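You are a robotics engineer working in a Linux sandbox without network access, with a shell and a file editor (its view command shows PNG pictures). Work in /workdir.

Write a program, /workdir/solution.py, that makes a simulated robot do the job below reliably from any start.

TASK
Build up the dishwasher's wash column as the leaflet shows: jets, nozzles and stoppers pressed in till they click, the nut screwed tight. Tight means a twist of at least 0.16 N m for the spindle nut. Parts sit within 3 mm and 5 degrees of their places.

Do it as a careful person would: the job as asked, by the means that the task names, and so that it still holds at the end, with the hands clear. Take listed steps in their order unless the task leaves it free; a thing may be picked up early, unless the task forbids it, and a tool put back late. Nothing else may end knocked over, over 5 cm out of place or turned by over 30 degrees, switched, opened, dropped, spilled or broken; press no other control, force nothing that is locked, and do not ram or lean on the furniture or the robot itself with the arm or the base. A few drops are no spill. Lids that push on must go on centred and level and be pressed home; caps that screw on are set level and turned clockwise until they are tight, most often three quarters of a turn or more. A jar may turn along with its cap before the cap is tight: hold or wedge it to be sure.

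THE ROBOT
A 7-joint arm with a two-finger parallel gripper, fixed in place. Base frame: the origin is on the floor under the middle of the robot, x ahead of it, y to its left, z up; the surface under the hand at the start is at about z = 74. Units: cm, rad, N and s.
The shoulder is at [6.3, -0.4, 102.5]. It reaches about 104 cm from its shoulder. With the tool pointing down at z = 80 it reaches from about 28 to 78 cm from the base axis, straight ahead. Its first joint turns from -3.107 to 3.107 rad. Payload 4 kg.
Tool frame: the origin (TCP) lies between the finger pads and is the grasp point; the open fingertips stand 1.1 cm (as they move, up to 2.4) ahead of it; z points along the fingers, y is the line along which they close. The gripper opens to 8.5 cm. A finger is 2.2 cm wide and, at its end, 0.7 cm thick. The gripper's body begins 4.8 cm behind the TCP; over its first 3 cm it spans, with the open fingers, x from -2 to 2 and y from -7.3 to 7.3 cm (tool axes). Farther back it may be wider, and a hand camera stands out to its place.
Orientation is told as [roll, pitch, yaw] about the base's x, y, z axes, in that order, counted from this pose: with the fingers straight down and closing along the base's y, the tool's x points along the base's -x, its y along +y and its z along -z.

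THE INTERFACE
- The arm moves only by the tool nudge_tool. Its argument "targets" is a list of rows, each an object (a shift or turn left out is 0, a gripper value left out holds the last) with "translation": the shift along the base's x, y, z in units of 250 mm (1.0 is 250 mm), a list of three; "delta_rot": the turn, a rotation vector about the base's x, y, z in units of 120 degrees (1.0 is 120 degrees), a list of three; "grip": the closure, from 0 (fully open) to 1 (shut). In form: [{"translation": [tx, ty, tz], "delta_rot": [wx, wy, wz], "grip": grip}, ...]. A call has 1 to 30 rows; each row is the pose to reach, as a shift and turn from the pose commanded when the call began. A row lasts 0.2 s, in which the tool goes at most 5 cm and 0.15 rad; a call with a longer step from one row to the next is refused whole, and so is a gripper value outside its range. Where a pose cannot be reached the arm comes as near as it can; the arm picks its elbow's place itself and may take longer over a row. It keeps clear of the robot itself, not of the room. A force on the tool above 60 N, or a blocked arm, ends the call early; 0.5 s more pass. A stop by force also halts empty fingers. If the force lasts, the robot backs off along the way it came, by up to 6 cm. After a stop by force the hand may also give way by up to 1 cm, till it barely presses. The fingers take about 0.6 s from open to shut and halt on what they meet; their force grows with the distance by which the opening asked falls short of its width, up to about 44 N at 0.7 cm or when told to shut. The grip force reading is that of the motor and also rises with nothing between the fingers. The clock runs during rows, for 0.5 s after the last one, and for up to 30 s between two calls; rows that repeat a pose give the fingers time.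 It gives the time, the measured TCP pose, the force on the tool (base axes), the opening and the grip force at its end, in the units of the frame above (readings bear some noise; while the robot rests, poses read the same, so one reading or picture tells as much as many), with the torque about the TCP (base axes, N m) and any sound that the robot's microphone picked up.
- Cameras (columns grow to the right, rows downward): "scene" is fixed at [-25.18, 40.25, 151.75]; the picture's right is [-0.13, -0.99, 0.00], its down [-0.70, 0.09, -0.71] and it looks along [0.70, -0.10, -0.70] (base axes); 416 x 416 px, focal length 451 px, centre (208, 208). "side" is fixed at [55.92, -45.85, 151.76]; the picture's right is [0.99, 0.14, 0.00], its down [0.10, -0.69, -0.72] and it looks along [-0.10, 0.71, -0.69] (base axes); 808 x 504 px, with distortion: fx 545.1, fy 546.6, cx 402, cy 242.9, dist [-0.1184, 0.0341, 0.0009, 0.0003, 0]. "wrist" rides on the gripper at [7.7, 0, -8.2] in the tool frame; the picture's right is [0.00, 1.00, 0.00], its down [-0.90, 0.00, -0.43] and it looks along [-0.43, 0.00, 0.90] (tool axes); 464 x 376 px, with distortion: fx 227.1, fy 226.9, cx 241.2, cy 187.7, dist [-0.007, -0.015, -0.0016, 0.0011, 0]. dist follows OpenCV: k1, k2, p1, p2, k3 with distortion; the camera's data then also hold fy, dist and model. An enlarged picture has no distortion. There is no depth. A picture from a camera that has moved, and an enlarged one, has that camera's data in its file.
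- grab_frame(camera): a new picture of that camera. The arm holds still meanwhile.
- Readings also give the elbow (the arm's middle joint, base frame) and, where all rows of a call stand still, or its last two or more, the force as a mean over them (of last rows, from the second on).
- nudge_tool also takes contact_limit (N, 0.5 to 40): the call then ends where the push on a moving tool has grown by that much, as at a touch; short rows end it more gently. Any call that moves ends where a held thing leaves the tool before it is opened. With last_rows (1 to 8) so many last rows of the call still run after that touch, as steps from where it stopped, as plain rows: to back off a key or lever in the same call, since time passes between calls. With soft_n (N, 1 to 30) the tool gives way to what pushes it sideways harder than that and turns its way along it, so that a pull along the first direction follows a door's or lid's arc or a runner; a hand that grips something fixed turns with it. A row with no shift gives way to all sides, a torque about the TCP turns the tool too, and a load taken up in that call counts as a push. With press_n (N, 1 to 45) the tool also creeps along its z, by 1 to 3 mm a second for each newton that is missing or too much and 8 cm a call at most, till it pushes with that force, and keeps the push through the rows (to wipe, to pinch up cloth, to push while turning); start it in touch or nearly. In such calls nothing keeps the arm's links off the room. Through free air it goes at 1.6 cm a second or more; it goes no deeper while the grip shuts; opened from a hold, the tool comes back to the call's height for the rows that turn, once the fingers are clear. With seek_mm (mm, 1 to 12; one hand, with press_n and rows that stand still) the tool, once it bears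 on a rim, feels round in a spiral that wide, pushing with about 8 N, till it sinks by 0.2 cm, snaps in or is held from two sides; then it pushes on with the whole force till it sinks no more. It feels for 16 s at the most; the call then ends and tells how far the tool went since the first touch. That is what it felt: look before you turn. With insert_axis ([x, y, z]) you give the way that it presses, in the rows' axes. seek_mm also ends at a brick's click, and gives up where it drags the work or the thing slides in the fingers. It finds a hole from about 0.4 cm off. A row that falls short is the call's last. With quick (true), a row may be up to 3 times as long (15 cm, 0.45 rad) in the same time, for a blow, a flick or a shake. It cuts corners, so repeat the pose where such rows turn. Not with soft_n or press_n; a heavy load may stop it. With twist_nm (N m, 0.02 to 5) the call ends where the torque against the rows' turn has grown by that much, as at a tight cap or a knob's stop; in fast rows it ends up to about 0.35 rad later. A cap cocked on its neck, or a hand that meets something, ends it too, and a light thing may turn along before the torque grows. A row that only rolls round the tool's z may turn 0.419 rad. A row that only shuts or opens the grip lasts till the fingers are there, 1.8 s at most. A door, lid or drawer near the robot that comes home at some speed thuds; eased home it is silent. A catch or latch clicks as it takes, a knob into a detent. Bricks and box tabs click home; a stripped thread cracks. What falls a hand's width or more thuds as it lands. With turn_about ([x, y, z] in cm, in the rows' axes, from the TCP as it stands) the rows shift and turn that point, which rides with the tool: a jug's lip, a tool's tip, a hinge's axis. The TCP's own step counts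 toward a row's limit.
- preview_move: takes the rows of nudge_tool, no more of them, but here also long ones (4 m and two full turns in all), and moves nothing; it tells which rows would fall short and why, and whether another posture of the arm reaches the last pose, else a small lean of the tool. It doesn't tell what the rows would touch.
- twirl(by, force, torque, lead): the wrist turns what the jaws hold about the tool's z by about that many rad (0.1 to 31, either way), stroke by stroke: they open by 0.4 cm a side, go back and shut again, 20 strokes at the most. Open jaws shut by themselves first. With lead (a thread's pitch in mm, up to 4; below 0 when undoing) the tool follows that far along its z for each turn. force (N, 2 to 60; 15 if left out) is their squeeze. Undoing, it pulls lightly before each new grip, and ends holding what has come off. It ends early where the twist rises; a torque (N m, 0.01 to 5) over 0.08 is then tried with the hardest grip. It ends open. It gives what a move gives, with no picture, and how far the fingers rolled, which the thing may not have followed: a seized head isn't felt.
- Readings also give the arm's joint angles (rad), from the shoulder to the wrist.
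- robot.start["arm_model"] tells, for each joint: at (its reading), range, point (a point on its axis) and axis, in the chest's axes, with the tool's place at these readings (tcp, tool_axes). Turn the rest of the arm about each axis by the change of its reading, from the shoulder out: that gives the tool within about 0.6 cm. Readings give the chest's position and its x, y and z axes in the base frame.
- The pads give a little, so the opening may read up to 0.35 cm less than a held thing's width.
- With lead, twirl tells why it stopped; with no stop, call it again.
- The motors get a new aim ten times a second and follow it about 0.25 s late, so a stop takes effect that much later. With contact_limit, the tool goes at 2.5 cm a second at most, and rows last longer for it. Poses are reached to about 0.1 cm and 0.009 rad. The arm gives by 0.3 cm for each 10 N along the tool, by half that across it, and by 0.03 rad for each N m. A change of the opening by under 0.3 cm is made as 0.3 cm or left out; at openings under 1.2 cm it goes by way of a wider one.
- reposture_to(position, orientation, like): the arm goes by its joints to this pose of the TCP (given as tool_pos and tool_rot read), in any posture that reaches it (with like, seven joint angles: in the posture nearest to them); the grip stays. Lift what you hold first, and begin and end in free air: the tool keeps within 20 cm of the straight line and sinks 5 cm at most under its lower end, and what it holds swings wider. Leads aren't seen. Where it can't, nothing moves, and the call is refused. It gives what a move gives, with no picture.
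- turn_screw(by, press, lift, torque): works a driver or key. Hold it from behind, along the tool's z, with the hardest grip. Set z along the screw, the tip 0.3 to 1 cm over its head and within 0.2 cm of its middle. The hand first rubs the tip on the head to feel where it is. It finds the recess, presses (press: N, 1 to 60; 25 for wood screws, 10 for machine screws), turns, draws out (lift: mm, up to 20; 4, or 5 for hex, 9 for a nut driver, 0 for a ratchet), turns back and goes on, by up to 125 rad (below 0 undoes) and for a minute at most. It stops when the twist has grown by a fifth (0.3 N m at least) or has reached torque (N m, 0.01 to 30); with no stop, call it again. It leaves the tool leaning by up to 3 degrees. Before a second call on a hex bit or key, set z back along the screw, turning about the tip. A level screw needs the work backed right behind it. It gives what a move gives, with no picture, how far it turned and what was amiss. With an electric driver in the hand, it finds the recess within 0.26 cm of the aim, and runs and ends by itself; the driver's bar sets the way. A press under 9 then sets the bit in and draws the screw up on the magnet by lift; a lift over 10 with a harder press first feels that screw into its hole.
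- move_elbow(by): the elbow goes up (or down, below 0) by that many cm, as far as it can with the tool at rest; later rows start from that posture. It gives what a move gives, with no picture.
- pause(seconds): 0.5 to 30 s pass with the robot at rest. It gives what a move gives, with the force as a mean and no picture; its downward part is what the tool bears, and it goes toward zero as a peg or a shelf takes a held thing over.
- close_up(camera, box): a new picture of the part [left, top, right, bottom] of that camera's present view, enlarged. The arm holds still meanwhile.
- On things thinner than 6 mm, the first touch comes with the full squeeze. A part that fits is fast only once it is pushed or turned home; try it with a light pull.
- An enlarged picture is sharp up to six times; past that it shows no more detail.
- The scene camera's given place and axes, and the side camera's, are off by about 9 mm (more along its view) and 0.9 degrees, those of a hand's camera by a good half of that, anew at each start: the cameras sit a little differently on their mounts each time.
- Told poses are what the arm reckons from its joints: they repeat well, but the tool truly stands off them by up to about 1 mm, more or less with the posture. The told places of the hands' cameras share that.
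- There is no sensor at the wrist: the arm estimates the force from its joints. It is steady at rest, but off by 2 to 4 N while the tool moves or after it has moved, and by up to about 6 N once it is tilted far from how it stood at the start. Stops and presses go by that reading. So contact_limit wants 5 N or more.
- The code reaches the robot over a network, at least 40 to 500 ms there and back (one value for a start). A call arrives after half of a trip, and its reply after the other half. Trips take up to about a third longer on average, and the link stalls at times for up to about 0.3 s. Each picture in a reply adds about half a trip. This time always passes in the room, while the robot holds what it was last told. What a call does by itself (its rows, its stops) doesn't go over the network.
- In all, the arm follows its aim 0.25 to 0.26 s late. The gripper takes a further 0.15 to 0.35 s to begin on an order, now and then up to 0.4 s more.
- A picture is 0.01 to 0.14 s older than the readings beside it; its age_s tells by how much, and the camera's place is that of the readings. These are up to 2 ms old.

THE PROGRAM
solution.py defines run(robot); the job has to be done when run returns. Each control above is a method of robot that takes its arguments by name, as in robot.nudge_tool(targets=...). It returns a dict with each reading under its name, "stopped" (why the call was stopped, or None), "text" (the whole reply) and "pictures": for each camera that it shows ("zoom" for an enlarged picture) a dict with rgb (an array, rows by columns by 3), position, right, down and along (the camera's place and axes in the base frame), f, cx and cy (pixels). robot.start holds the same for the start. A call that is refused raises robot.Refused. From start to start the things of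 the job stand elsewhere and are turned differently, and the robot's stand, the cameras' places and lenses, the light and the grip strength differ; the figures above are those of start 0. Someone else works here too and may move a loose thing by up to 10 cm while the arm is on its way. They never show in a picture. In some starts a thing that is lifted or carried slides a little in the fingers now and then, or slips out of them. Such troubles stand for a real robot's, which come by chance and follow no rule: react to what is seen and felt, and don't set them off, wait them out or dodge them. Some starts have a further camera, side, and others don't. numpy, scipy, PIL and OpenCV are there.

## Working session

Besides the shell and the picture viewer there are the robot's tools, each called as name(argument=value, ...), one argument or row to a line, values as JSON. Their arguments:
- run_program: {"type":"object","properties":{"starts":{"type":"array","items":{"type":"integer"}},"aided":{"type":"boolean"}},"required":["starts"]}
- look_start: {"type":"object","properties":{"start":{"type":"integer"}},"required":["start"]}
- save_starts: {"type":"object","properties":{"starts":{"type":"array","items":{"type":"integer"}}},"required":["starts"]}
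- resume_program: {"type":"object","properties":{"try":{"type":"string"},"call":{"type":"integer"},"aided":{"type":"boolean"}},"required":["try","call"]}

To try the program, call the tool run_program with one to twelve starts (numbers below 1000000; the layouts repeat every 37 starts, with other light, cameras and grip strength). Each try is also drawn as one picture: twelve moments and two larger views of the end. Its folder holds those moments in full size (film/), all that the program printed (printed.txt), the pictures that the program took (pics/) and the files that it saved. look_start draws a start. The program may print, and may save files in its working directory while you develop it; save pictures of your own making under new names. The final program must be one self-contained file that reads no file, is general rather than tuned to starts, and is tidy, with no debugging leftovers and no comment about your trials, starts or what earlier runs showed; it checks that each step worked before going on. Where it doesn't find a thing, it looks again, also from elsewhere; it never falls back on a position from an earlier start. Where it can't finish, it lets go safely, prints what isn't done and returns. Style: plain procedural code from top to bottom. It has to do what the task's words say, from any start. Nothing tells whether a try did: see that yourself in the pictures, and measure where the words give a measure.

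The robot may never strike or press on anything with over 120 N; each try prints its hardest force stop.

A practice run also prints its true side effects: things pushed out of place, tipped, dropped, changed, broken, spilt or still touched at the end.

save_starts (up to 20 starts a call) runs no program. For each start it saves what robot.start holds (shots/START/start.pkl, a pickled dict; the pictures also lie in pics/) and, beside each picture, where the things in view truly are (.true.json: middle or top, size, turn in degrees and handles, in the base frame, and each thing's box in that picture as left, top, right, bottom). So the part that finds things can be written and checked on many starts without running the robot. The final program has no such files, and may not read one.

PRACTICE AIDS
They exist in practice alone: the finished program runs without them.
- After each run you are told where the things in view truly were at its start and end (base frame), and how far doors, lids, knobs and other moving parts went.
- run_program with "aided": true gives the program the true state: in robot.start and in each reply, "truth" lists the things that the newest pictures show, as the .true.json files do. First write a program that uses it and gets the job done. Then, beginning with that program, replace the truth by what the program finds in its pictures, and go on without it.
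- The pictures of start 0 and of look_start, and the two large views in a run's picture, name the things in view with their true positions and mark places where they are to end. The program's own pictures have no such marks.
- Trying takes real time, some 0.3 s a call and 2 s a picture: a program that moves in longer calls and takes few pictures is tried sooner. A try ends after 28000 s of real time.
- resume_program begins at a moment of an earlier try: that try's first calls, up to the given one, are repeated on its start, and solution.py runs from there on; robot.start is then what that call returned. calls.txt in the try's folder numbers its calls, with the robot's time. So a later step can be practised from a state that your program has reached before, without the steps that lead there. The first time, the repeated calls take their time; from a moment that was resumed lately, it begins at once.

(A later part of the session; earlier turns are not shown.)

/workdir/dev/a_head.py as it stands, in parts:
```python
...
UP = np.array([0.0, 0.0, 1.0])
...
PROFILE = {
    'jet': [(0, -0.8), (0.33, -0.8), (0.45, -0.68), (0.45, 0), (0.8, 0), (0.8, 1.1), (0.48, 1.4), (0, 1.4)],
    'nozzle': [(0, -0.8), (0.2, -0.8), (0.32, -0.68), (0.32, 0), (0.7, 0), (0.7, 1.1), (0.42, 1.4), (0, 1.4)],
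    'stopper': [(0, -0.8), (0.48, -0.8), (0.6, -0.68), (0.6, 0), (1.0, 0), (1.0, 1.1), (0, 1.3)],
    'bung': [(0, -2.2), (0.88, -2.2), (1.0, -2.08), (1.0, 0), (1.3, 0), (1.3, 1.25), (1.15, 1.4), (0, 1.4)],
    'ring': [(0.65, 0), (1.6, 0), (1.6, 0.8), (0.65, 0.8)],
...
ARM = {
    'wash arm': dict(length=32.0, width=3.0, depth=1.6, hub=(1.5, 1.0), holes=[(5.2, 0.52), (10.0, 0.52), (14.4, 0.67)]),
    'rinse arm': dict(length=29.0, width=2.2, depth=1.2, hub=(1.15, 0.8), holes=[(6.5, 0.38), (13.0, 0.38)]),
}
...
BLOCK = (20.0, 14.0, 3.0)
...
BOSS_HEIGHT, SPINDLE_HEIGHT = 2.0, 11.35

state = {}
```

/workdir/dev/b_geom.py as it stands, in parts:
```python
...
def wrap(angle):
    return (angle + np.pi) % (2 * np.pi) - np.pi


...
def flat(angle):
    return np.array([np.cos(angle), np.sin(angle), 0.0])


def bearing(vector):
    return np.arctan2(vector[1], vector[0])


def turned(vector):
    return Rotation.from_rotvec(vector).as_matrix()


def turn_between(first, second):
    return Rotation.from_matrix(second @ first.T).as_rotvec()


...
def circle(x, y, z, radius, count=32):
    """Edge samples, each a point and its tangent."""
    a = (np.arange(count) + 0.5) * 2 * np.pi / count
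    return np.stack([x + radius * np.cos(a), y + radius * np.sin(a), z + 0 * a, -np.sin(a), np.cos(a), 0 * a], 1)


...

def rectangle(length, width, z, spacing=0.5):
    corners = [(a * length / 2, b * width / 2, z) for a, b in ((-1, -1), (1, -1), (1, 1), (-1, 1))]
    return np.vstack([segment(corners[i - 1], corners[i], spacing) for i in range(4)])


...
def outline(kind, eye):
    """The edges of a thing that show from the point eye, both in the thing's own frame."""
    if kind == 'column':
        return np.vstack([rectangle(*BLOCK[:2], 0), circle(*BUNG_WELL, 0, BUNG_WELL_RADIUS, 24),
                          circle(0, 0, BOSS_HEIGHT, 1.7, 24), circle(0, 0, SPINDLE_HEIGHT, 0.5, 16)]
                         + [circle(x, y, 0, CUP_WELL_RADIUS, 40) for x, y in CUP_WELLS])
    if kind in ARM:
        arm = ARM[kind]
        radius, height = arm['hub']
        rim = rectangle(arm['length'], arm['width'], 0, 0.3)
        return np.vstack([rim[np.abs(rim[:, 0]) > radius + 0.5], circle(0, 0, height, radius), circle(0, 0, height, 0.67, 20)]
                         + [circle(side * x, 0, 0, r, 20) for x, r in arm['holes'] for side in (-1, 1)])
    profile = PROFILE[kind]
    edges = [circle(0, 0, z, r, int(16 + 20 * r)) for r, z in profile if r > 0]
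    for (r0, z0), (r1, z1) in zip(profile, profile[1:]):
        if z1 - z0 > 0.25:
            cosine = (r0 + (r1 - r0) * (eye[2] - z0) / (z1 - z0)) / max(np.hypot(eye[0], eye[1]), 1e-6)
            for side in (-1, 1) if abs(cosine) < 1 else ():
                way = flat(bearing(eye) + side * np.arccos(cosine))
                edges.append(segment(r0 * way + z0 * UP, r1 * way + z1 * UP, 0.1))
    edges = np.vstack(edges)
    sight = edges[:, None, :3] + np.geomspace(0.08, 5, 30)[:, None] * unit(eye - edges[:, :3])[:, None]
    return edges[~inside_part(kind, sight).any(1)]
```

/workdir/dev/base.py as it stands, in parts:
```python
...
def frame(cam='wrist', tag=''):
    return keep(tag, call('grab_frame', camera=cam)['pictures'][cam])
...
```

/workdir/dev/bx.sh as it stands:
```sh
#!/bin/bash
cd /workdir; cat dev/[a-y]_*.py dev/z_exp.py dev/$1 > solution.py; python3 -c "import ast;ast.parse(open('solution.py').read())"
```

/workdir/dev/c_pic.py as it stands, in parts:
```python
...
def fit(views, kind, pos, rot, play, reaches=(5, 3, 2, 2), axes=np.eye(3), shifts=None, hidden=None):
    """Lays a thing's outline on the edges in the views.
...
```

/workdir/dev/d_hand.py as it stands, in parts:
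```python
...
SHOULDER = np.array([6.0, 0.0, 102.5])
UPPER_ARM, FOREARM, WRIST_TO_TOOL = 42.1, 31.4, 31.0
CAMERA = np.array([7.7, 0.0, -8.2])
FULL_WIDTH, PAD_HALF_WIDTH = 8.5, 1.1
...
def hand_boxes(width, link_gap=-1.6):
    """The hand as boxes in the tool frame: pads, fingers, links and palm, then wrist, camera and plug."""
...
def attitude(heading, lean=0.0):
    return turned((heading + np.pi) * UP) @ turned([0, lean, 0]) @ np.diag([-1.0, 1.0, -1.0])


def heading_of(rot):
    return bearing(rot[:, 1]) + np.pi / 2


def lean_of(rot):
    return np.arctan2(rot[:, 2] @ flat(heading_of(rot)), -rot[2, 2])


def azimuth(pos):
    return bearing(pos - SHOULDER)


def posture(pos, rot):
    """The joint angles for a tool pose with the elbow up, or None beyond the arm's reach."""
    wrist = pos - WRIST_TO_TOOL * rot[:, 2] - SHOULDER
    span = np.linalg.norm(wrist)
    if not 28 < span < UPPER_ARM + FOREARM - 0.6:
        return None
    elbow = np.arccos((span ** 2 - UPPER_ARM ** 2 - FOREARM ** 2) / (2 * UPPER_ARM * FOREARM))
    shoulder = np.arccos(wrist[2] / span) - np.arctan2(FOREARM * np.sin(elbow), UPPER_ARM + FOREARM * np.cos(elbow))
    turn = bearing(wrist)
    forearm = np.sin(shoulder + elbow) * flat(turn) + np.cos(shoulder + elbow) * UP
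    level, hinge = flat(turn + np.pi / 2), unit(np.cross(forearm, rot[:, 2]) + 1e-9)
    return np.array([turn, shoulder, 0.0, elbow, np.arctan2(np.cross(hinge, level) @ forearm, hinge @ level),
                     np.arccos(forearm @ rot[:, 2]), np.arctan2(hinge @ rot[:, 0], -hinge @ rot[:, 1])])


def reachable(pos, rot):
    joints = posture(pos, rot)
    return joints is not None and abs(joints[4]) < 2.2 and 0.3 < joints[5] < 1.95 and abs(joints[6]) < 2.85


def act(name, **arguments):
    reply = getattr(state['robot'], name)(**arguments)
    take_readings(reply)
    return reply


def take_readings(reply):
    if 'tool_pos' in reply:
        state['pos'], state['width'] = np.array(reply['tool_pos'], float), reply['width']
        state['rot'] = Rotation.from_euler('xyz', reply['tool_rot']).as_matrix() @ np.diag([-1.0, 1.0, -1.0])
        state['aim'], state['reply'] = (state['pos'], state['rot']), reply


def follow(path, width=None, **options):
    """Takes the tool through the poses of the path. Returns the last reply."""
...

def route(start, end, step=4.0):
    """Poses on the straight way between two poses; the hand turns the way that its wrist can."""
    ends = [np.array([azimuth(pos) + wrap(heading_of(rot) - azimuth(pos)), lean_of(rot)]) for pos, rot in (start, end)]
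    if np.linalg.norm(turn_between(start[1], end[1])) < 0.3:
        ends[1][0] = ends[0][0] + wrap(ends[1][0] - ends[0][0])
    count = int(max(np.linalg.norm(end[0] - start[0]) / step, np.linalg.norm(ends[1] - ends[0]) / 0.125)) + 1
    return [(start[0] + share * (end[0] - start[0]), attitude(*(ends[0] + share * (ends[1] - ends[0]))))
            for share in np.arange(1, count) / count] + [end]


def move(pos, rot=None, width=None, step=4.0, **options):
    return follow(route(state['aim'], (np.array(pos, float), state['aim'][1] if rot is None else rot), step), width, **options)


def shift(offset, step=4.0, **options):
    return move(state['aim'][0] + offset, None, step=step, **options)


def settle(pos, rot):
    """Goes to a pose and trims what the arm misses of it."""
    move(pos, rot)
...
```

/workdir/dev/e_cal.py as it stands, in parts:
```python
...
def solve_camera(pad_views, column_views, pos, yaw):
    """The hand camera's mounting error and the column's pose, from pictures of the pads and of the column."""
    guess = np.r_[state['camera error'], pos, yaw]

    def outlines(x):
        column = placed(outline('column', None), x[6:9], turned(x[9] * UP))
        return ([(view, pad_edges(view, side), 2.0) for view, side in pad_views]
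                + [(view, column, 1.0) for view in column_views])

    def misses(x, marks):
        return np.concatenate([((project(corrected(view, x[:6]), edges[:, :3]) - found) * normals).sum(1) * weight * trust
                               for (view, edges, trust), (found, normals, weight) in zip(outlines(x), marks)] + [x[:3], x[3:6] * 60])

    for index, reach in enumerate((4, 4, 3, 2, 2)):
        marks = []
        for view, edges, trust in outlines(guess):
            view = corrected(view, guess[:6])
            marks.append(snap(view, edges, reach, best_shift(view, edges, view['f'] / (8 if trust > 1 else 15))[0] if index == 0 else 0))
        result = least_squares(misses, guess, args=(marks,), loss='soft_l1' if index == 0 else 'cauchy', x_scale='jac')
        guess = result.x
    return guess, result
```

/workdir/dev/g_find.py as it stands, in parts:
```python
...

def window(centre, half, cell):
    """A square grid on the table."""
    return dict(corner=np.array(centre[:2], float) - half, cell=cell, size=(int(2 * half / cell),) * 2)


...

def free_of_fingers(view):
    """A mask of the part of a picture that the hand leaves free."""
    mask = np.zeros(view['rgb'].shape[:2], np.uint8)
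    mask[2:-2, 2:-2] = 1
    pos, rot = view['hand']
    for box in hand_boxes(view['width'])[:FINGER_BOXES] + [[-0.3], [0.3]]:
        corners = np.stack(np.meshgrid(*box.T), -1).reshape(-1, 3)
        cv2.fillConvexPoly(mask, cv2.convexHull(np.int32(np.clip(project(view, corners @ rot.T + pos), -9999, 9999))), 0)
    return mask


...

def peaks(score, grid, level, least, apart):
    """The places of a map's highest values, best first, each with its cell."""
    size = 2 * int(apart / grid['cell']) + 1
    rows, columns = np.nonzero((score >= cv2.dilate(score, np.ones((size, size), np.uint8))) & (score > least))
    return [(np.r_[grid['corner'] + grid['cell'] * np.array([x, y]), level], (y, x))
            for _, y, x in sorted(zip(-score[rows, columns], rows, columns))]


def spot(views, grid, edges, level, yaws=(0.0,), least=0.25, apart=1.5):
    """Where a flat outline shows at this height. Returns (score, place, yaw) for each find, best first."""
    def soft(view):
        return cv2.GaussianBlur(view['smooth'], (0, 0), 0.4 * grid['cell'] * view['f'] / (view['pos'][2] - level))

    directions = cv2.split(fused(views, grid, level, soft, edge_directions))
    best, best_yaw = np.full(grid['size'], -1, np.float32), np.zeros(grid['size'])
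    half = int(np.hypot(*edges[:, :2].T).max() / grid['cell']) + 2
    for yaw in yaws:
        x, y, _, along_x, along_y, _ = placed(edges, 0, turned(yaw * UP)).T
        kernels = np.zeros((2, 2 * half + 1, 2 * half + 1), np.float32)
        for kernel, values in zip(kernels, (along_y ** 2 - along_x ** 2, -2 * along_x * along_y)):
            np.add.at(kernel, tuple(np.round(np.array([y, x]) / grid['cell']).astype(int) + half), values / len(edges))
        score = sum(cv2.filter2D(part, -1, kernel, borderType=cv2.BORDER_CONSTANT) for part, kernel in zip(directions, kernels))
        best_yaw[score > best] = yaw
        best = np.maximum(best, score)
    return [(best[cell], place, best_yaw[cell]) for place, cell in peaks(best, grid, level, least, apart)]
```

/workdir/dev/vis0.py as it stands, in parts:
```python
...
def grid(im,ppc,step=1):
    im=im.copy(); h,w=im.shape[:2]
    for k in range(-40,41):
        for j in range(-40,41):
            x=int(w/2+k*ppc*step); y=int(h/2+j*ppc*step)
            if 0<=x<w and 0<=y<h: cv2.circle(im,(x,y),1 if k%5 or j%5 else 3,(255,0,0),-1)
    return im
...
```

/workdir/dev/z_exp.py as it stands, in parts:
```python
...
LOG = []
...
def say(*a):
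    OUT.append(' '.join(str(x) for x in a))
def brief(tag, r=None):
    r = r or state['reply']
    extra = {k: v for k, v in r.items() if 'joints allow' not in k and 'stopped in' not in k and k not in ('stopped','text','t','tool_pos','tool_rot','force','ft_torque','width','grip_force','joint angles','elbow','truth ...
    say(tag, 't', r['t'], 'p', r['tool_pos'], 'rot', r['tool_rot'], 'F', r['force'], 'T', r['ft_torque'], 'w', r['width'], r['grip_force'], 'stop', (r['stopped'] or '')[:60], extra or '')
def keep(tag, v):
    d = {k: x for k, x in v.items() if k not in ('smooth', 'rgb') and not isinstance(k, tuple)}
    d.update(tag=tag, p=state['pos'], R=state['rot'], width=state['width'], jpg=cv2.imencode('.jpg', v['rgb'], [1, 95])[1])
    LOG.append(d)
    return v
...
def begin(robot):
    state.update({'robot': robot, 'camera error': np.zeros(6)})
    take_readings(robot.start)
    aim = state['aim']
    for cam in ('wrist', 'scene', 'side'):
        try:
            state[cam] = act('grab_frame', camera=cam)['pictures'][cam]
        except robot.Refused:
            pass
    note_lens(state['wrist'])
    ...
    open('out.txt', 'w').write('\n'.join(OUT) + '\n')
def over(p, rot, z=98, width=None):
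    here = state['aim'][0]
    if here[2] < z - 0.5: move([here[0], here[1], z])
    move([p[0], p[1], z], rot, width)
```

```bash
cd /workdir/dev; python3 - <<'EOF'
s=open('a_head.py').read()
s=s.replace("""state = {}
""","""# The trays, from the middle of the floor: the rack's middle and length, its holes, and the side of the arm's two rests.
TRAY = {
    'wash tray': dict(rack=(0.0, 27.8), holes=[(-12.5, 0.5), (-7.5, 0.5), (-2.5, 0.5), (2.5, 0.5), (7.5, 0.65), (12.5, 0.65)], rests=7.0),
    'rinse tray': dict(rack=(-5.0, 17.8), holes=[(-12.5, 0.36), (-7.5, 0.36), (-2.5, 0.36), (2.5, 0.36)], rests=-7.0),
}
TRAY_SIZE, TRAY_FLOOR, RIM = (34.0, 22.0), 0.4, 0.4
# How many there are of each thing, in the order in which they are looked for.
COUNT = {'wash tray': 1, 'rinse tray': 1, 'wash arm': 1, 'rinse arm': 1, 'jet': 4, 'stopper': 2, 'bung': 1,
         'ring': 2, 'bush': 1, 'nozzle': 4, 'cup': 2, 'nut': 1}

state = {}


class Setback(Exception):
    \"\"\"A move went wrong, and the step has to be taken up anew.\"\"\"


class Unfinished(Exception):
    \"\"\"The job cannot be carried on.\"\"\"
""")
open('a_head.py','w').write(s)
s=open('b_geom.py').read()
s=s.replace("""def rectangle(length, width, z, spacing=0.5):
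    corners = [(a * length / 2, b * width / 2, z) for""","""def rectangle(length, width, z, spacing=0.5, x=0.0, y=0.0):
    corners = [(x + a * length / 2, y + b * width / 2, z) for""")
s=s.replace("""    if kind in ARM:
        arm = ARM[kind]""","""    if kind in TRAY:
        tray = TRAY[kind]
        return np.vstack([rectangle(tray['rack'][1], 2.4, 1.0, x=tray['rack'][0])] + [circle(x, 0, 1.0, r, 12) for x, r in tray['holes']]
                         + [rectangle(0.8, 4.4, 0.8, x=x, y=tray['rests']) for x in (-11, 11)])
    if kind in ARM:
        arm = ARM[kind]""")
s=s.replace("""def bearing(vector):
    return np.arctan2(vector[1], vector[0])
""","""def bearing(vector):
    return np.arctan2(vector[1], vector[0])


def apart(first, second):
    \"\"\"The distance between points as seen from above.\"\"\"
    return np.linalg.norm(np.subtract(first, second)[..., :2], axis=-1)
""")
open('b_geom.py','w').write(s)

s=open('d_hand.py').read()
a=s.index("def reachable"); b=s.index("def act(")
s=s[:a]+'''def strain(pos, rot):
    """How near a pose takes the arm to its limits: 0 is easy, and from 1 on it is out of reach."""
    joints = posture(pos, rot)
    if joints is None:
        return 9.0
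    elbow, twist, bend, roll = np.abs(joints[3:])
    return max(0, (0.8 - elbow) / 0.45, (elbow - 2.1) / 0.35, (twist - 1.6) / 0.6, (0.7 - bend) / 0.4, (bend - 1.6) / 0.35, (roll - 2.2) / 0.65)


'''+s[b:]
s=s.replace("if not 28 < span < UPPER_ARM + FOREARM - 0.6:","if not UPPER_ARM - FOREARM < span < UPPER_ARM + FOREARM:")
s=s.replace("""def azimuth(pos):
    return bearing(pos - SHOULDER)
""","""def azimuth(pos):
    return bearing(pos - SHOULDER)


def polar(radius, angle, z):
    return np.r_[SHOULDER[:2], z] + radius * flat(angle)
""")
s=s.replace("""        state['aim'], state['reply'] = (state['pos'], state['rot']), reply
""","""        state['aim'], state['reply'] = (state['pos'], state['rot']), reply
    state['heard'] += str(reply.get('heard', ''))
""")
a=s.index("def route"); b=s.index("def shift(")
s=s[:a]+'''def move(pos, rot=None, width=None, step=4.0, **options):
    """Goes straight to a pose, in rows of up to step cm."""
    start, start_rot = state['aim']
    turn = np.zeros(3) if rot is None else turn_between(start_rot, rot)
    count = int(max(np.linalg.norm(pos - start) / step, np.linalg.norm(turn) / 0.125)) + 1
    shares = np.arange(1, count + 1) / count
    return follow([(start + share * (pos - start), turned(share * turn) @ start_rot) for share in shares], width, **options)


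'''+s[b:]
open('d_hand.py','w').write(s)
s=open('g_find.py').read()
s=s.replace("def peaks(score, grid, level, least, apart)","def peaks(score, grid, level, least, spacing)").replace("int(apart /","int(spacing /").replace("least=0.25, apart=1.5","least=0.25, spacing=1.5").replace("level, least, apart)]","level, least, spacing)]")
a=s.index("def window"); b=s.index("def free_of_fingers")
s=s[:a]+s[b:]
open('h_find.py','w').write(s)
EOF
rm g_find.py
cat > g_room.py <<'EOF'


# ---------------------------------------------------------------- the room and the way through it

def window(centre, half, cell):
    """A square grid on the table."""
    return dict(corner=np.array(centre[:2], float) - half, cell=cell, size=(int(2 * half / cell),) * 2)


def cells_of(grid, points):
    return (np.asarray(points)[..., :2] - grid['corner']) / grid['cell']


def value_at(grid, values, points):
    x, y = np.moveaxis(np.clip(cells_of(grid, points) + 0.5, 0, grid['size'][0] - 1).astype(int), -1, 0)
    return values[y, x]


def disc(grid, radius):
    return cv2.getStructuringElement(cv2.MORPH_ELLIPSE, (2 * round(radius / grid['cell']) + 1,) * 2)


def lattice(xs, ys, zs):
    return np.stack(np.meshgrid(xs, ys, zs), -1).reshape(-1, 3)


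def slab(x, y, length, width, low, high):
    return lattice([x - length / 2, x + length / 2], [y - width / 2, y + width / 2], [low, high])


def frustum(first, second):
    return np.vstack([circle(0, 0, z, r, 24)[:, :3] for r, z in (first, second)])


def solids(kind):
    """A thing as convex solids, each given by its corners in the thing's own frame."""
    if kind == 'column':
        return [slab(0, 0, *BLOCK[:2], -BLOCK[2], 0), frustum((1.7, 0), (1.7, BOSS_HEIGHT)), frustum((0.6, 0), (0.6, SPINDLE_HEIGHT))]
    if kind in TRAY:
        tray, (length, width) = TRAY[kind], TRAY_SIZE
        return ([slab(0, 0, length, width, 0, 0), slab(tray['rack'][0], 0, tray['rack'][1], 2.4, 0, 1.0)]
                + [piece for side in (-1, 1) for piece in (slab(side * (length - RIM) / 2, 0, RIM, width, 0, 0.6),
                                                           slab(0, side * (width - RIM) / 2, length, RIM, 0, 0.6),
                                                           slab(side * 11, tray['rests'], 0.8, 4.4, 0, 0.8))])
    if kind in ARM:
        arm = ARM[kind]
        return ([slab(share * arm['length'], 0, arm['length'] / 16, arm['width'], -arm['depth'], 0) for share in np.arange(-7.5, 8) / 16]
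                + [frustum((arm['hub'][0], 0), arm['hub'])])
    return [frustum(*pair) for pair in zip(PROFILE[kind], PROFILE[kind][1:])]


def solids_of(thing):
    if ('solids', thing['kind']) not in state:
        state['solids', thing['kind']] = solids(thing['kind'])
    return [corners @ thing['rot'].T + thing['pos'] for corners in state['solids', thing['kind']]]


def height_map(grid, things):
    """The height of the table, of these things and of what else stands on it, over a grid."""
    heights = np.full(grid['size'], state['table'], np.float32)
    for corners in sorted((corners for thing in things for corners in solids_of(thing)), key=lambda corners: corners[:, 2].max()):
        cv2.fillConvexPoly(heights, cv2.convexHull(np.int32(cells_of(grid, corners) * 16)), corners[:, 2].max(), shift=4)
    room, tall = state['room'], state['tall']
    onto = np.c_[np.eye(2) * grid['cell'] / room['cell'], cells_of(room, grid['corner'])]
    return np.maximum(heights, cv2.warpAffine(tall, onto, grid['size'], flags=cv2.INTER_NEAREST | cv2.WARP_INVERSE_MAP))


def others(*left_out):
    return [thing for thing in state['things'] if not any(thing is other for other in left_out)]


def room_map(things, margin):
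    return cv2.dilate(height_map(state['room'], things), disc(state['room'], margin))


def headroom(grid, heights, points):
    """How far a set of points may sink before it touches the height map."""
    return (points[..., 2] - value_at(grid, heights, points)).min(-1)


def underside(width, lean):
    """Points on the faces of the hand that look down at this lean: those of the fingers, and those of the rest."""
    key = ('underside', round(width, 1), lean > 0)
    if key not in state:
        faces = []
        for index, box in enumerate(hand_boxes(key[1])):
            x, y, z = (np.linspace(low, high, int((high - low) / (0.25 if index < 4 else 1.0)) + 2) for low, high in box.T)
            faces.append(np.vstack([lattice(x, y, z[-1]), lattice(x[0 if lean > 0 else -1], y, z)]))
        state[key] = np.vstack(faces[:4]), np.vstack(faces[4:])
    return state[key]


def swings(start, end):
    """Ways round the robot's base from one pose to another, with the hand leaning early, evenly, late or not in between."""
    first, last = (np.array([apart(pos, SHOULDER), azimuth(pos), pos[2], wrap(heading_of(rot) - azimuth(pos)), lean_of(rot)])
                   for pos, rot in (start, end))
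    turned_first, turned_last = np.r_[first[:4], last[4]], np.r_[last[:4], first[4]]
    upright = [np.r_[min(key[0], 62), key[1:4], 0] for key in (first, last)]
    for keys in ([first, last], [first, turned_last, last], [first, turned_first, last], [first, *upright, last]):
        path = [start]
        for a, b in zip(keys, keys[1:]):
            run = b - a
            count = int(max(np.linalg.norm(run[:3] * [1, max(a[0], b[0]), 1]) / 3, np.hypot(run[1] + run[3], run[4]) / 0.13)) + 1
            for key in a + np.outer(np.arange(1, count + 1) / count, run):
                path.append((polar(*key[:3]), attitude(key[1] + key[3], key[4])))
        yield path


def arched(path, heights, width):
    """The path, raised so that the hand and what it holds pass over the height map."""
    load = np.vstack(solids_of(state['held'])) if state['held'] else np.zeros((0, 3))
    z = np.array([pos[2] + max(0, 1.5 - headroom(state['room'], heights, np.vstack([*underside(width, lean_of(rot)), load]) @ rot.T + pos))
                  for pos, rot in path])
    for _ in range(len(z) ** 2):
        z[1:-1] = np.maximum(z[1:-1], (z[:-2] + z[2:]) / 2)
    return [(np.r_[pos[:2], height], rot) for (pos, rot), height in zip(path, z)]


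def way_to(pos, rot, width):
    """The easiest path to a pose over all that stands in the way, and its strain."""
    heights = np.maximum(room_map(state['things'], 2.0), state['table'] + 4)
    best = (None, np.inf)
    for path in swings(state['aim'], (pos, rot)):
        path = arched(path, heights, width)
        worst = max(strain(*pose) for pose in path)
        if worst < best[1]:
            best = (path, worst)
        if worst < max(0.8, strain(pos, rot), strain(*state['aim'])) + 0.1:
            break
    return best


def expect(reply):
    if reply['stopped']:
        raise Setback(reply['stopped'])


def travel(pos, rot, width=None):
    """Goes to a pose: straight up as far as is needed, over all that stands in the way, and straight down."""
    path, _ = way_to(pos, rot, max(state['width'], width or 0))
    if path[0][0][2] > state['aim'][0][2] + 0.3:
        expect(move(path[0][0]))
    steps = []
    for (a, _), (b, to_rot) in zip(path, path[1:]):
        count = int(np.linalg.norm(b - a) / 4.5) + 1
        steps += [(a + (b - a) * (index + 1) / count, to_rot) for index in range(count)]
    expect(follow(steps, width))
    if np.linalg.norm(path[-1][0] - state['pos']) > 1.0 or np.linalg.norm(turn_between(rot, state['rot'])) > 0.1:
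        raise Setback('the arm fell short')
    if path[-1][0][2] > pos[2] + 0.1:
        expect(move(pos, rot))
EOF
cat > i_survey.py <<'EOF'


# ---------------------------------------------------------------- surveying the table

def put_camera(eye, heading, lean):
    rot = attitude(heading, lean)
    travel(eye - rot @ CAMERA, rot, FULL_WIDTH)


def survey(middle, spread, radius=58.0, side=1):
    """Pictures of the table from an arc high over it."""
    angles = middle + np.linspace(spread, -spread, round(spread / 0.13) + 1)
    views = []
    for angle in angles if azimuth(state['pos']) > middle else angles[::-1]:
        put_camera(polar(radius, angle, state['table'] + 45), angle - side * np.pi / 2, 0.25)
        views += [picture_of(polar(reach, angle - side * 3.3 / reach, state['table']), 44) for reach in (42, 78)]
    return views


def stereo_views(angle):
    """Three pictures of the far side of the table, taken a little apart."""
    put_camera(polar(56, angle, state['table'] + 45), angle, 0.75)
    pos, rot = state['aim']
    views = []
    for offset in ([0, 0, 0], [0, 3.5, 0], [3.2, 0, 1.5]):
        expect(move(pos + rot @ offset))
        views.append(picture_of(state['pos'] + state['rot'] @ [-10, 0, 30], 999))
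    return views


def calibrate(column):
    """Finds the error of the hand camera's mount and the column's exact pose. Returns whether that worked."""
    pad_views, column_views = [], []
    for turn in (-2.2, -0.75, 0.75, 2.2):
        put_camera(column['pos'] + 30 * UP + 4.7 * flat(azimuth(column['pos']) + turn), azimuth(column['pos']) + turn, 0.0)
        column_views.append(picture_of(column['pos'], 30))
        if abs(turn) < 1:
            pad_views += [(picture_of(state['pos'] + state['rot'] @ [0.5, side * 4.55, 1.0], 6), side) for side in (-1, 1)]
    found, share = solve_camera(pad_views, column_views, column['pos'], bearing(column['rot'][:, 0]))
    if share > 0.5:
        state['camera error'], state['table'] = found[:6], found[8] - BLOCK[2]
        column.update(pos=found[6:9], rot=turned(found[9] * UP))
    return share > 0.5
EOF
python3 - <<'EOF'
s=open('/workdir/dev/e_cal.py').read()
s=s.replace("    return guess, result\n","    return guess, np.mean(np.abs(result.fun[result.fun != 0]) < 1.2)\n")
s=s.replace('''from pictures of the pads and of the column."""''','''from pictures of the pads and of the column.

    Returns them in one vector, and the share of the edges that they fit.
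    """''')
open('/workdir/dev/e_cal.py','w').write(s)
s=open('/workdir/dev/z_exp.py').read()
s=s.replace("state.update({'robot': robot, 'camera error': np.zeros(6)})","state.update({'robot': robot, 'camera error': np.zeros(6), 'heard': '', 'things': [], 'held': None, 'table': 74.0, 'room': window(SHOULDER, 110, 0.4)})\n    state['tall'] = np.full(state['room']['size'], 94, np.float32)")
s=s.replace("jpg=cv2.imencode('.jpg', v['rgb'], [1, 95])[1])","jpg=cv2.imencode('.jpg', v['rgb'], [1, 97])[1])")
s=s[:s.index("def over(")]
open('/workdir/dev/z_exp.py','w').write(s)
EOF
cat > p6.py <<'EOF'
_pic = picture_of
def picture_of(point, span):
    return keep(state.get('tag', ''), _pic(point, span))
def experiment(robot):
    sc = state['scene']; aim = sc['position'] + sc['along'] * (74 - sc['position'][2]) / sc['along'][2]
    move(np.r_[state['pos'][:2], 110])
    state['tag'] = 'survey'; views = survey(azimuth(aim), 1.04); brief('survey'); say(state['reply']['joint angles'])
    col = outline('column', None)
    sc, p, y = spot(views, window(aim, 40, 0.4), col[col[:, 2] == 0], 77, np.radians(np.arange(0, 360, 4)), 0.15, 5)[0]
    say('column', sc, p, y); column = dict(kind='column', pos=p, rot=turned(y * UP))
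    state['tag'] = 'stereo'
    for a in (-0.6, 0, 0.6):
        stereo_views(azimuth(p) + a); brief('stereo'); say(state['reply']['joint angles'])
    state['tag'] = 'cal'; say(calibrate(column), state['camera error'], column); brief('cal'); say(state['reply']['joint angles'])
    LOG.append(dict(tag='state', error=state['camera error'], column=column))
    pos, rot = state['aim']
    for far in (0.1, 2.5):
        r = robot.preview_move(targets=[{'translation': [0.1, 0, 0]}, {'translation': [far, 0, 0]}, {'delta_rot': [0, 0, 1.0]}]); say(r)
EOF
./bx.sh p6.py
```

```text
(no output)
```

run_program(
  starts=[0,1,2,5,7,9,13,17],
)

```text
start 0: the program ran to its end; ended at 71 s after 68 calls; force stops 0; side effects: none; picture: runs/010_start0/film.png
truly, at the start (base frame, cm): wash column middle [47.8, 27.4, 81.1], turned -149.0 degrees; filter cup middle [43.0, 50.9, 76.1], turned -135.0 degrees; filter cup middle [68.7, 26.2, 76.1], turned 156.0 degrees; drain bung middle [72.8, 19.1, 76.2], turned -45.0 degrees; slip ring middle [25.4, 33.2, 74.8], turned -45.0 degrees; slip ring middle [55.4, 9.6, 74.8], turned 82.0 degrees; spacer bush middle [31.7, 37.2, 75.2], turned 13.0 degrees; wash arm middle [24.4, 51.3, 76.5], turned 45.0 degrees; rinse arm middle [78.0, 14.7, 76.2], turned -142.0 degrees; wash jet middle [12.6, 46.7, 74.8], turned 125.0 degrees; wash jet middle [19.1, 35.5, 75.2], turned 27.0 degrees; wash jet middle [27.6, 44.6, 75.7], turned -45.0 degrees; wash jet middle [18.4, 52.6, 74.8], turned -125.0 degrees; arm stopper middle [36.3, 49.1, 75.4], turned 53.0 degrees; arm stopper middle [38.2, 55.2, 75.6], turned -45.0 degrees; rinse nozzle middle [63.4, 0.0, 75.1], turned 143.0 degrees
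truly, at the end (base frame, cm): wash column middle [47.8, 27.4, 81.1], turned -149.0 degrees; filter cup middle [43.0, 50.9, 76.1], turned -135.0 degrees; filter cup middle [68.7, 26.2, 76.1], turned 156.0 degrees; drain bung middle [72.8, 19.1, 76.2], turned -45.0 degrees; slip ring middle [25.4, 33.2, 74.8], turned -45.0 degrees; slip ring middle [55.4, 9.6, 74.8], turned 82.0 degrees; spacer bush middle [31.7, 37.2, 75.2], turned 13.0 degrees; wash arm middle [24.4, 51.3, 76.5], turned 45.0 degrees; rinse arm middle [78.0, 14.7, 76.2], turned -142.0 degrees; wash jet middle [12.6, 46.7, 74.8], turned 125.0 degrees; wash jet middle [19.1, 35.5, 75.2], turned 27.0 degrees; wash jet middle [27.6, 44.6, 75.7], turned -45.0 degrees; wash jet middle [18.4, 52.6, 74.8], turned -125.0 degrees; arm stopper middle [36.3, 49.1, 75.4], turned 53.0 degrees; arm stopper middle [38.2, 55.2, 75.6], turned -45.0 degrees; rinse nozzle middle [63.4, 0.0, 75.1], turned 143.0 degrees

start 1: the program ran to its end; ended at 64 s after 68 calls; force stops 0; side effects: none; picture: runs/010_start1/film.png
truly, at the start (base frame, cm): wash column middle [47.3, 18.9, 81.1], turned -126.0 degrees; filter cup middle [48.5, 47.7, 76.1], turned 87.0 degrees; filter cup middle [74.7, 20.6, 76.1], turned -180.0 degrees; drain bung middle [74.1, 10.8, 76.2], turned -72.0 degrees; slip ring middle [29.0, 29.7, 74.8], turned -45.0 degrees; slip ring middle [61.4, 5.1, 74.8], turned 122.0 degrees; spacer bush middle [31.6, 35.0, 75.2], turned -93.0 degrees; wash arm middle [27.9, 47.7, 76.5], turned 45.0 degrees; rinse arm middle [78.1, 2.8, 76.1], turned -136.0 degrees; wash jet middle [21.3, 32.1, 75.2], turned 23.0 degrees; wash jet middle [19.3, 28.7, 74.8], turned 170.0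 degrees; wash jet middle [26.3, 60.9, 74.8], turned 164.0 degrees; wash jet middle [30.1, 57.4, 74.8], turned -27.0 degrees; arm stopper middle [38.2, 48.1, 75.6], turned -45.0 degrees; arm stopper middle [39.2, 53.0, 75.4], turned -35.0 degrees; rinse nozzle middle [60.3, -3.8, 75.1], turned 139.0 degrees
truly, at the end (base frame, cm): wash column middle [47.3, 18.9, 81.1], turned -126.0 degrees; filter cup middle [48.5, 47.7, 76.1], turned 87.0 degrees; filter cup middle [74.7, 20.6, 76.1], turned -180.0 degrees; drain bung middle [74.1, 10.8, 76.2], turned -72.0 degrees; slip ring middle [29.0, 29.7, 74.8], turned -45.0 degrees; slip ring middle [61.4, 5.1, 74.8], turned 122.0 degrees; spacer bush middle [31.6, 35.0, 75.2], turned -93.0 degrees; wash arm middle [27.9, 47.7, 76.5], turned 45.0 degrees; rinse arm middle [78.1, 2.8, 76.1], turned -136.0 degrees; wash jet middle [21.3, 32.1, 75.2], turned 23.0 degrees; wash jet middle [19.3, 28.7, 74.8], turned 170.0 degrees; wash jet middle [26.3, 60.9, 74.8], turned 164.0 degrees; wash jet middle [30.1, 57.4, 74.8], turned -27.0 degrees; arm stopper middle [38.2, 48.1, 75.6], turned -45.0 degrees; arm stopper middle [39.2, 53.0, 75.4], turned -35.0 degrees; rinse nozzle middle [60.3, -3.8, 75.1], turned 139.0 degrees

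start 2: the program ran to its end; ended at 84 s after 68 calls; force stops 0; side effects: none; picture: runs/010_start2/film.png
truly, at the start (base frame, cm): wash column middle [50.6, 39.4, 81.1], turned 58.0 degrees; filter cup middle [41.5, 53.5, 76.1], turned -12.0 degrees; filter cup middle [67.0, 30.6, 76.1], turned 43.0 degrees; drain bung middle [74.7, 28.5, 76.2], turned -89.0 degrees; slip ring middle [32.7, 51.7, 74.8], turned 144.0 degrees; slip ring middle [66.2, 11.8, 74.8], turned -63.0 degrees; spacer bush middle [40.5, 45.7, 74.8], turned 153.0 degrees; wash arm middle [27.9, 61.9, 76.5], turned 45.0 degrees; rinse arm middle [73.2, 16.6, 76.2], turned 45.0 degrees; wash jet middle [24.9, 45.0, 75.2], turned 67.0 degrees; wash jet middle [18.2, 44.8, 74.8], turned -88.0 degrees; wash jet middle [17.1, 68.4, 74.8], turned -135.0 degrees; wash jet middle [26.8, 67.9, 74.8], turned 5.0 degrees; arm stopper middle [27.4, 73.7, 75.0], turned 105.0 degrees; arm stopper middle [41.7, 65.8, 75.6], turned -45.0 degrees; rinse nozzle middle [64.3, 14.5, 75.1], turned -85.0 degrees
truly, at the end (base frame, cm): wash column middle [50.6, 39.4, 81.1], turned 58.0 degrees; filter cup middle [41.5, 53.5, 76.1], turned -12.0 degrees; filter cup middle [67.0, 30.6, 76.1], turned 43.0 degrees; drain bung middle [74.7, 28.5, 76.2], turned -89.0 degrees; slip ring middle [32.7, 51.7, 74.8], turned 144.0 degrees; slip ring middle [66.2, 11.8, 74.8], turned -63.0 degrees; spacer bush middle [40.5, 45.7, 74.8], turned 153.0 degrees; wash arm middle [27.9, 61.9, 76.5], turned 45.0 degrees; rinse arm middle [73.2, 16.6, 76.2], turned 45.0 degrees; wash jet middle [24.9, 45.0, 75.2], turned 67.0 degrees; wash jet middle [18.2, 44.8, 74.8], turned -88.0 degrees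; wash jet middle [17.1, 68.4, 74.8], turned -135.0 degrees; wash jet middle [26.8, 67.9, 74.8], turned 5.0 degrees; arm stopper middle [27.4, 73.7, 75.0], turned 105.0 degrees; arm stopper middle [41.7, 65.8, 75.6], turned -45.0 degrees; rinse nozzle middle [64.3, 14.5, 75.1], turned -85.0 degrees

start 5: the program ran to its end; ended at 78 s after 68 calls; force stops 0; side effects: none; picture: runs/010_start5/film.png
truly, at the start (base frame, cm): wash column middle [53.8, 29.6, 81.1], turned -44.0 degrees; filter cup middle [48.6, 69.6, 75.7], turned 154.0 degrees; filter cup middle [70.8, 21.4, 76.1], turned 50.0 degrees; drain bung middle [79.9, 19.1, 76.2], turned -45.0 degrees; slip ring middle [33.8, 32.3, 74.8], turned 48.0 degrees; slip ring middle [58.7, 7.1, 74.8], turned -45.0 degrees; spacer bush middle [41.7, 42.6, 75.2], turned -103.0 degrees; wash arm middle [28.1, 50.9, 76.4], turned 54.0 degrees; rinse arm middle [76.7, 6.0, 76.2], turned 45.0 degrees; wash jet middle [29.5, 35.7, 75.2], turned 138.0 degrees; wash jet middle [33.8, 39.6, 75.2], turned 117.0 degrees; wash jet middle [34.6, 44.6, 75.7], turned -45.0 degrees; wash jet middle [42.4, 48.5, 75.2], turned 104.0 degrees; arm stopper middle [23.9, 60.8, 75.0], turned -34.0 degrees; arm stopper middle [34.8, 49.9, 75.4], turned -158.0 degrees; rinse nozzle middle [60.6, -0.3, 75.2], turned 91.0 degrees
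truly, at the end (base frame, cm): wash column middle [53.8, 29.6, 81.1], turned -44.0 degrees; filter cup middle [48.6, 69.6, 75.7], turned 154.0 degrees; filter cup middle [70.8, 21.4, 76.1], turned 50.0 degrees; drain bung middle [79.9, 19.1, 76.2], turned -45.0 degrees; slip ring middle [33.8, 32.3, 74.8], turned 48.0 degrees; slip ring middle [58.7, 7.1, 74.8], turned -45.0 degrees; spacer bush middle [41.7, 42.6, 75.2], turned -103.0 degrees; wash arm middle [28.1, 50.9, 76.4], turned 54.0 degrees; rinse arm middle [76.7, 6.0, 76.2], turned 45.0 degrees; wash jet middle [29.5, 35.7, 75.2], turned 138.0 degrees; wash jet middle [33.8, 39.6, 75.2], turned 117.0 degrees; wash jet middle [34.6, 44.6, 75.7], turned -45.0 degrees; wash jet middle [42.4, 48.5, 75.2], turned 104.0 degrees; arm stopper middle [23.9, 60.8, 75.0], turned -34.0 degrees; arm stopper middle [34.8, 49.9, 75.4], turned -158.0 degrees; rinse nozzle middle [60.6, -0.3, 75.2], turned 91.0 degrees

start 7: the program ran to its end; ended at 76 s after 69 calls; force stops 0; side effects: none; picture: runs/010_start7/film.png
truly, at the start (base frame, cm): wash column middle [51.0, 30.4, 81.1], turned -38.0 degrees; filter cup middle [45.5, 51.7, 76.1], turned 155.0 degrees; filter cup middle [73.3, 30.0, 76.1], turned -107.0 degrees; drain bung middle [76.4, 22.6, 76.2], turned -45.0 degrees; slip ring middle [32.0, 36.3, 74.8], turned 134.0 degrees; slip ring middle [55.7, 7.6, 74.8], turned -98.0 degrees; spacer bush middle [42.6, 41.0, 74.8], turned 103.0 degrees; wash arm middle [27.9, 54.8, 76.5], turned 45.0 degrees; rinse arm middle [73.2, 9.5, 76.2], turned 45.0 degrees; wash jet middle [29.5, 49.4, 75.5], turned 145.0 degrees; wash jet middle [16.6, 50.7, 74.8], turned 11.0 degrees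; wash jet middle [34.2, 46.6, 75.2], turned 36.0 degrees; wash jet middle [30.9, 65.3, 74.8], turned -54.0 degrees; arm stopper middle [34.9, 55.5, 75.4], turned 77.0 degrees; arm stopper middle [41.7, 58.7, 75.6], turned -45.0 degrees; rinse nozzle middle [62.0, 11.8, 75.1], turned 177.0 degrees
truly, at the end (base frame, cm): wash column middle [51.0, 30.4, 81.1], turned -38.0 degrees; filter cup middle [45.5, 51.7, 76.1], turned 155.0 degrees; filter cup middle [73.3, 30.0, 76.1], turned -107.0 degrees; drain bung middle [76.4, 22.6, 76.2], turned -45.0 degrees; slip ring middle [32.0, 36.3, 74.8], turned 134.0 degrees; slip ring middle [55.7, 7.6, 74.8], turned -98.0 degrees; spacer bush middle [42.6, 41.0, 74.8], turned 103.0 degrees; wash arm middle [27.9, 54.8, 76.5], turned 45.0 degrees; rinse arm middle [73.2, 9.5, 76.2], turned 45.0 degrees; wash jet middle [29.5, 49.4, 75.5], turned 145.0 degrees; wash jet middle [16.6, 50.7, 74.8], turned 11.0 degrees; wash jet middle [34.2, 46.6, 75.2], turned 36.0 degrees; wash jet middle [30.9, 65.3, 74.8], turned -54.0 degrees; arm stopper middle [34.9, 55.5, 75.4], turned 77.0 degrees; arm stopper middle [41.7, 58.7, 75.6], turned -45.0 degrees; rinse nozzle middle [62.0, 11.8, 75.1], turned 177.0 degrees

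start 9: the program ran to its end; ended at 4 s after 5 calls; force stops 0; side effects: none; picture: runs/010_start9/film.png
truly, at the start (base frame, cm): wash column middle [40.9, 28.9, 81.1], turned -85.0 degrees; filter cup middle [33.5, 49.7, 76.1], turned -140.0 degrees; filter cup middle [64.3, 28.7, 76.1], turned 12.0 degrees; drain bung middle [63.9, 18.8, 76.2], turned 54.0 degrees; slip ring middle [18.9, 35.6, 74.8], turned 167.0 degrees; slip ring middle [52.5, 11.3, 74.8], turned -50.0 degrees; spacer bush middle [24.2, 41.0, 75.2], turned -25.0 degrees; wash arm middle [20.8, 54.8, 76.5], turned 45.0 degrees; rinse arm middle [66.1, 9.6, 76.2], turned 45.0 degrees; wash jet middle [10.3, 51.8, 75.1], turned 122.0 degrees; wash jet middle [14.2, 31.2, 74.8], turned -81.0 degrees; wash jet middle [31.1, 54.9, 75.7], turned 148.0 degrees; wash jet middle [25.3, 53.7, 75.2], turned 109.0 degrees; arm stopper middle [18.1, 65.5, 75.0], turned 40.0 degrees; arm stopper middle [22.3, 68.7, 75.0], turned 50.0 degrees; rinse nozzle middle [52.9, 0.3, 75.1], turned -167.0 degrees
truly, at the end (base frame, cm): wash column middle [40.9, 28.9, 81.1], turned -85.0 degrees; filter cup middle [33.5, 49.7, 76.1], turned -140.0 degrees; filter cup middle [64.3, 28.7, 76.1], turned 12.0 degrees; drain bung middle [63.9, 18.8, 76.2], turned 54.0 degrees; slip ring middle [18.9, 35.6, 74.8], turned 167.0 degrees; slip ring middle [52.5, 11.3, 74.8], turned -50.0 degrees; spacer bush middle [24.2, 41.0, 75.2], turned -25.0 degrees; wash arm middle [20.8, 54.8, 76.5], turned 45.0 degrees; rinse arm middle [66.1, 9.6, 76.2], turned 45.0 degrees; wash jet middle [10.3, 51.8, 75.1], turned 122.0 degrees; wash jet middle [14.2, 31.2, 74.8], turned -81.0 degrees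; wash jet middle [31.1, 54.9, 75.7], turned 148.0 degrees; wash jet middle [25.3, 53.7, 75.2], turned 109.0 degrees; arm stopper middle [18.1, 65.5, 75.0], turned 40.0 degrees; arm stopper middle [22.3, 68.7, 75.0], turned 50.0 degrees; rinse nozzle middle [52.9, 0.3, 75.1], turned -167.0 degrees
ief('survey'); say(state['reply']['joint angles'])
                                     ~~~~~~^^^^^^^^^^^^^^^^^^^^
  File "solution.py", line 778, in survey
    put_camera(polar(radius, angle, state['table'] + 45), angle - side * np.pi / 2, 0.25)
    ~~~~~~~~~~^^^^^^^^^^^^^^^^^^^^^^^^^^^^^^^^^^^^^^^^^^^^^^^^^^^^^^^^^^^^^^^^^^^^^^^^^^^
  File "solution.py", line 770, in put_camera
    travel(eye - rot @ CAMERA, rot, FULL_WIDTH)
    ~~~~~~^^^^^^^^^^^^^^^^^^^^^^^^^^^^^^^^^^^^^
  File "solution.py", line 696, in travel
    raise Setback('the arm fell short')
<run_path>.Setback: the arm fell short

start 13: the program ran to its end; ended at 78 s after 68 calls; force stops 0; side effects: none; picture: runs/010_start13/film.png
truly, at the start (base frame, cm): wash column middle [51.3, 25.8, 81.1], turned -45.0 degrees; filter cup middle [40.2, 41.4, 76.1], turned -17.0 degrees; filter cup middle [71.4, 19.8, 76.1], turned -45.0 degrees; drain bung middle [76.6, 16.7, 76.2], turned -57.0 degrees; slip ring middle [29.0, 29.7, 74.8], turned -45.0 degrees; slip ring middle [54.6, 1.6, 74.8], turned 93.0 degrees; spacer bush middle [37.6, 24.0, 74.8], turned -119.0 degrees; wash arm middle [27.9, 47.7, 76.5], turned 45.0 degrees; rinse arm middle [73.2, 2.5, 76.2], turned 45.0 degrees; wash jet middle [25.9, 31.7, 75.2], turned 55.0 degrees; wash jet middle [15.6, 42.1, 75.1], turned 107.0 degrees; wash jet middle [23.5, 59.0, 74.8], turned 122.0 degrees; wash jet middle [24.7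, 53.1, 74.8], turned 109.0 degrees; arm stopper middle [19.8, 56.1, 75.0], turned -45.0 degrees; arm stopper middle [44.5, 51.6, 75.4], turned -118.0 degrees; rinse nozzle middle [64.5, -1.6, 75.1], turned -147.0 degrees
truly, at the end (base frame, cm): wash column middle [51.3, 25.8, 81.1], turned -45.0 degrees; filter cup middle [40.2, 41.4, 76.1], turned -17.0 degrees; filter cup middle [71.4, 19.8, 76.1], turned -45.0 degrees; drain bung middle [76.6, 16.7, 76.2], turned -57.0 degrees; slip ring middle [29.0, 29.7, 74.8], turned -45.0 degrees; slip ring middle [54.6, 1.6, 74.8], turned 93.0 degrees; spacer bush middle [37.6, 24.0, 74.8], turned -119.0 degrees; wash arm middle [27.9, 47.7, 76.5], turned 45.0 degrees; rinse arm middle [73.2, 2.5, 76.2], turned 45.0 degrees; wash jet middle [25.9, 31.7, 75.2], turned 55.0 degrees; wash jet middle [15.6, 42.1, 75.1], turned 107.0 degrees; wash jet middle [23.5, 59.0, 74.8], turned 122.0 degrees; wash jet middle [24.7, 53.1, 74.8], turned 109.0 degrees; arm stopper middle [19.8, 56.1, 75.0], turned -45.0 degrees; arm stopper middle [44.5, 51.6, 75.4], turned -118.0 degrees; rinse nozzle middle [64.5, -1.6, 75.1], turned -147.0 degrees

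start 17: the program ran to its end; ended at 64 s after 67 calls; force stops 0; side effects: none; picture: runs/010_start17/film.png
truly, at the start (base frame, cm): wash column middle [39.2, 33.6, 81.1], turned 15.0 degrees; filter cup middle [34.2, 54.2, 76.1], turned -158.0 degrees; filter cup middle [57.1, 28.8, 76.1], turned 45.0 degrees; drain bung middle [66.8, 23.2, 76.2], turned -67.0 degrees; slip ring middle [21.6, 48.5, 74.8], turned -134.0 degrees; slip ring middle [44.5, 14.1, 74.8], turned -45.0 degrees; spacer bush middle [25.7, 43.7, 75.2], turned -177.0 degrees; wash arm middle [17.3, 58.3, 76.5], turned 45.0 degrees; rinse arm middle [62.6, 13.1, 76.2], turned 45.0 degrees; wash jet middle [15.2, 42.2, 75.2], turned -135.0 degrees; wash jet middle [7.0, 55.3, 74.8], turned 174.0 degrees; wash jet middle [19.6, 54.5, 75.2], turned -118.0 degrees; wash jet middle [15.9, 67.5, 74.8], turned 76.0 degrees; arm stopper middle [22.1, 57.5, 75.4], turned -141.0 degrees; arm stopper middle [21.6, 70.0, 75.0], turned -153.0 degrees; rinse nozzle middle [42.3, 10.8, 75.1], turned 45.0 degrees
truly, at the end (base frame, cm): wash column middle [39.2, 33.6, 81.1], turned 15.0 degrees; filter cup middle [34.2, 54.2, 76.1], turned -158.0 degrees; filter cup middle [57.1, 28.8, 76.1], turned 45.0 degrees; drain bung middle [66.8, 23.2, 76.2], turned -67.0 degrees; slip ring middle [21.6, 48.5, 74.8], turned -134.0 degrees; slip ring middle [44.5, 14.1, 74.8], turned -45.0 degrees; spacer bush middle [25.7, 43.7, 75.2], turned -177.0 degrees; wash arm middle [17.3, 58.3, 76.5], turned 45.0 degrees; rinse arm middle [62.6, 13.1, 76.2], turned 45.0 degrees; wash jet middle [15.2, 42.2, 75.2], turned -135.0 degrees; wash jet middle [7.0, 55.3, 74.8], turned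 174.0 degrees; wash jet middle [19.6, 54.5, 75.2], turned -118.0 degrees; wash jet middle [15.9, 67.5, 74.8], turned 76.0 degrees; arm stopper middle [22.1, 57.5, 75.4], turned -141.0 degrees; arm stopper middle [21.6, 70.0, 75.0], turned -153.0 degrees; rinse nozzle middle [42.3, 10.8, 75.1], turned 45.0 degrees
```

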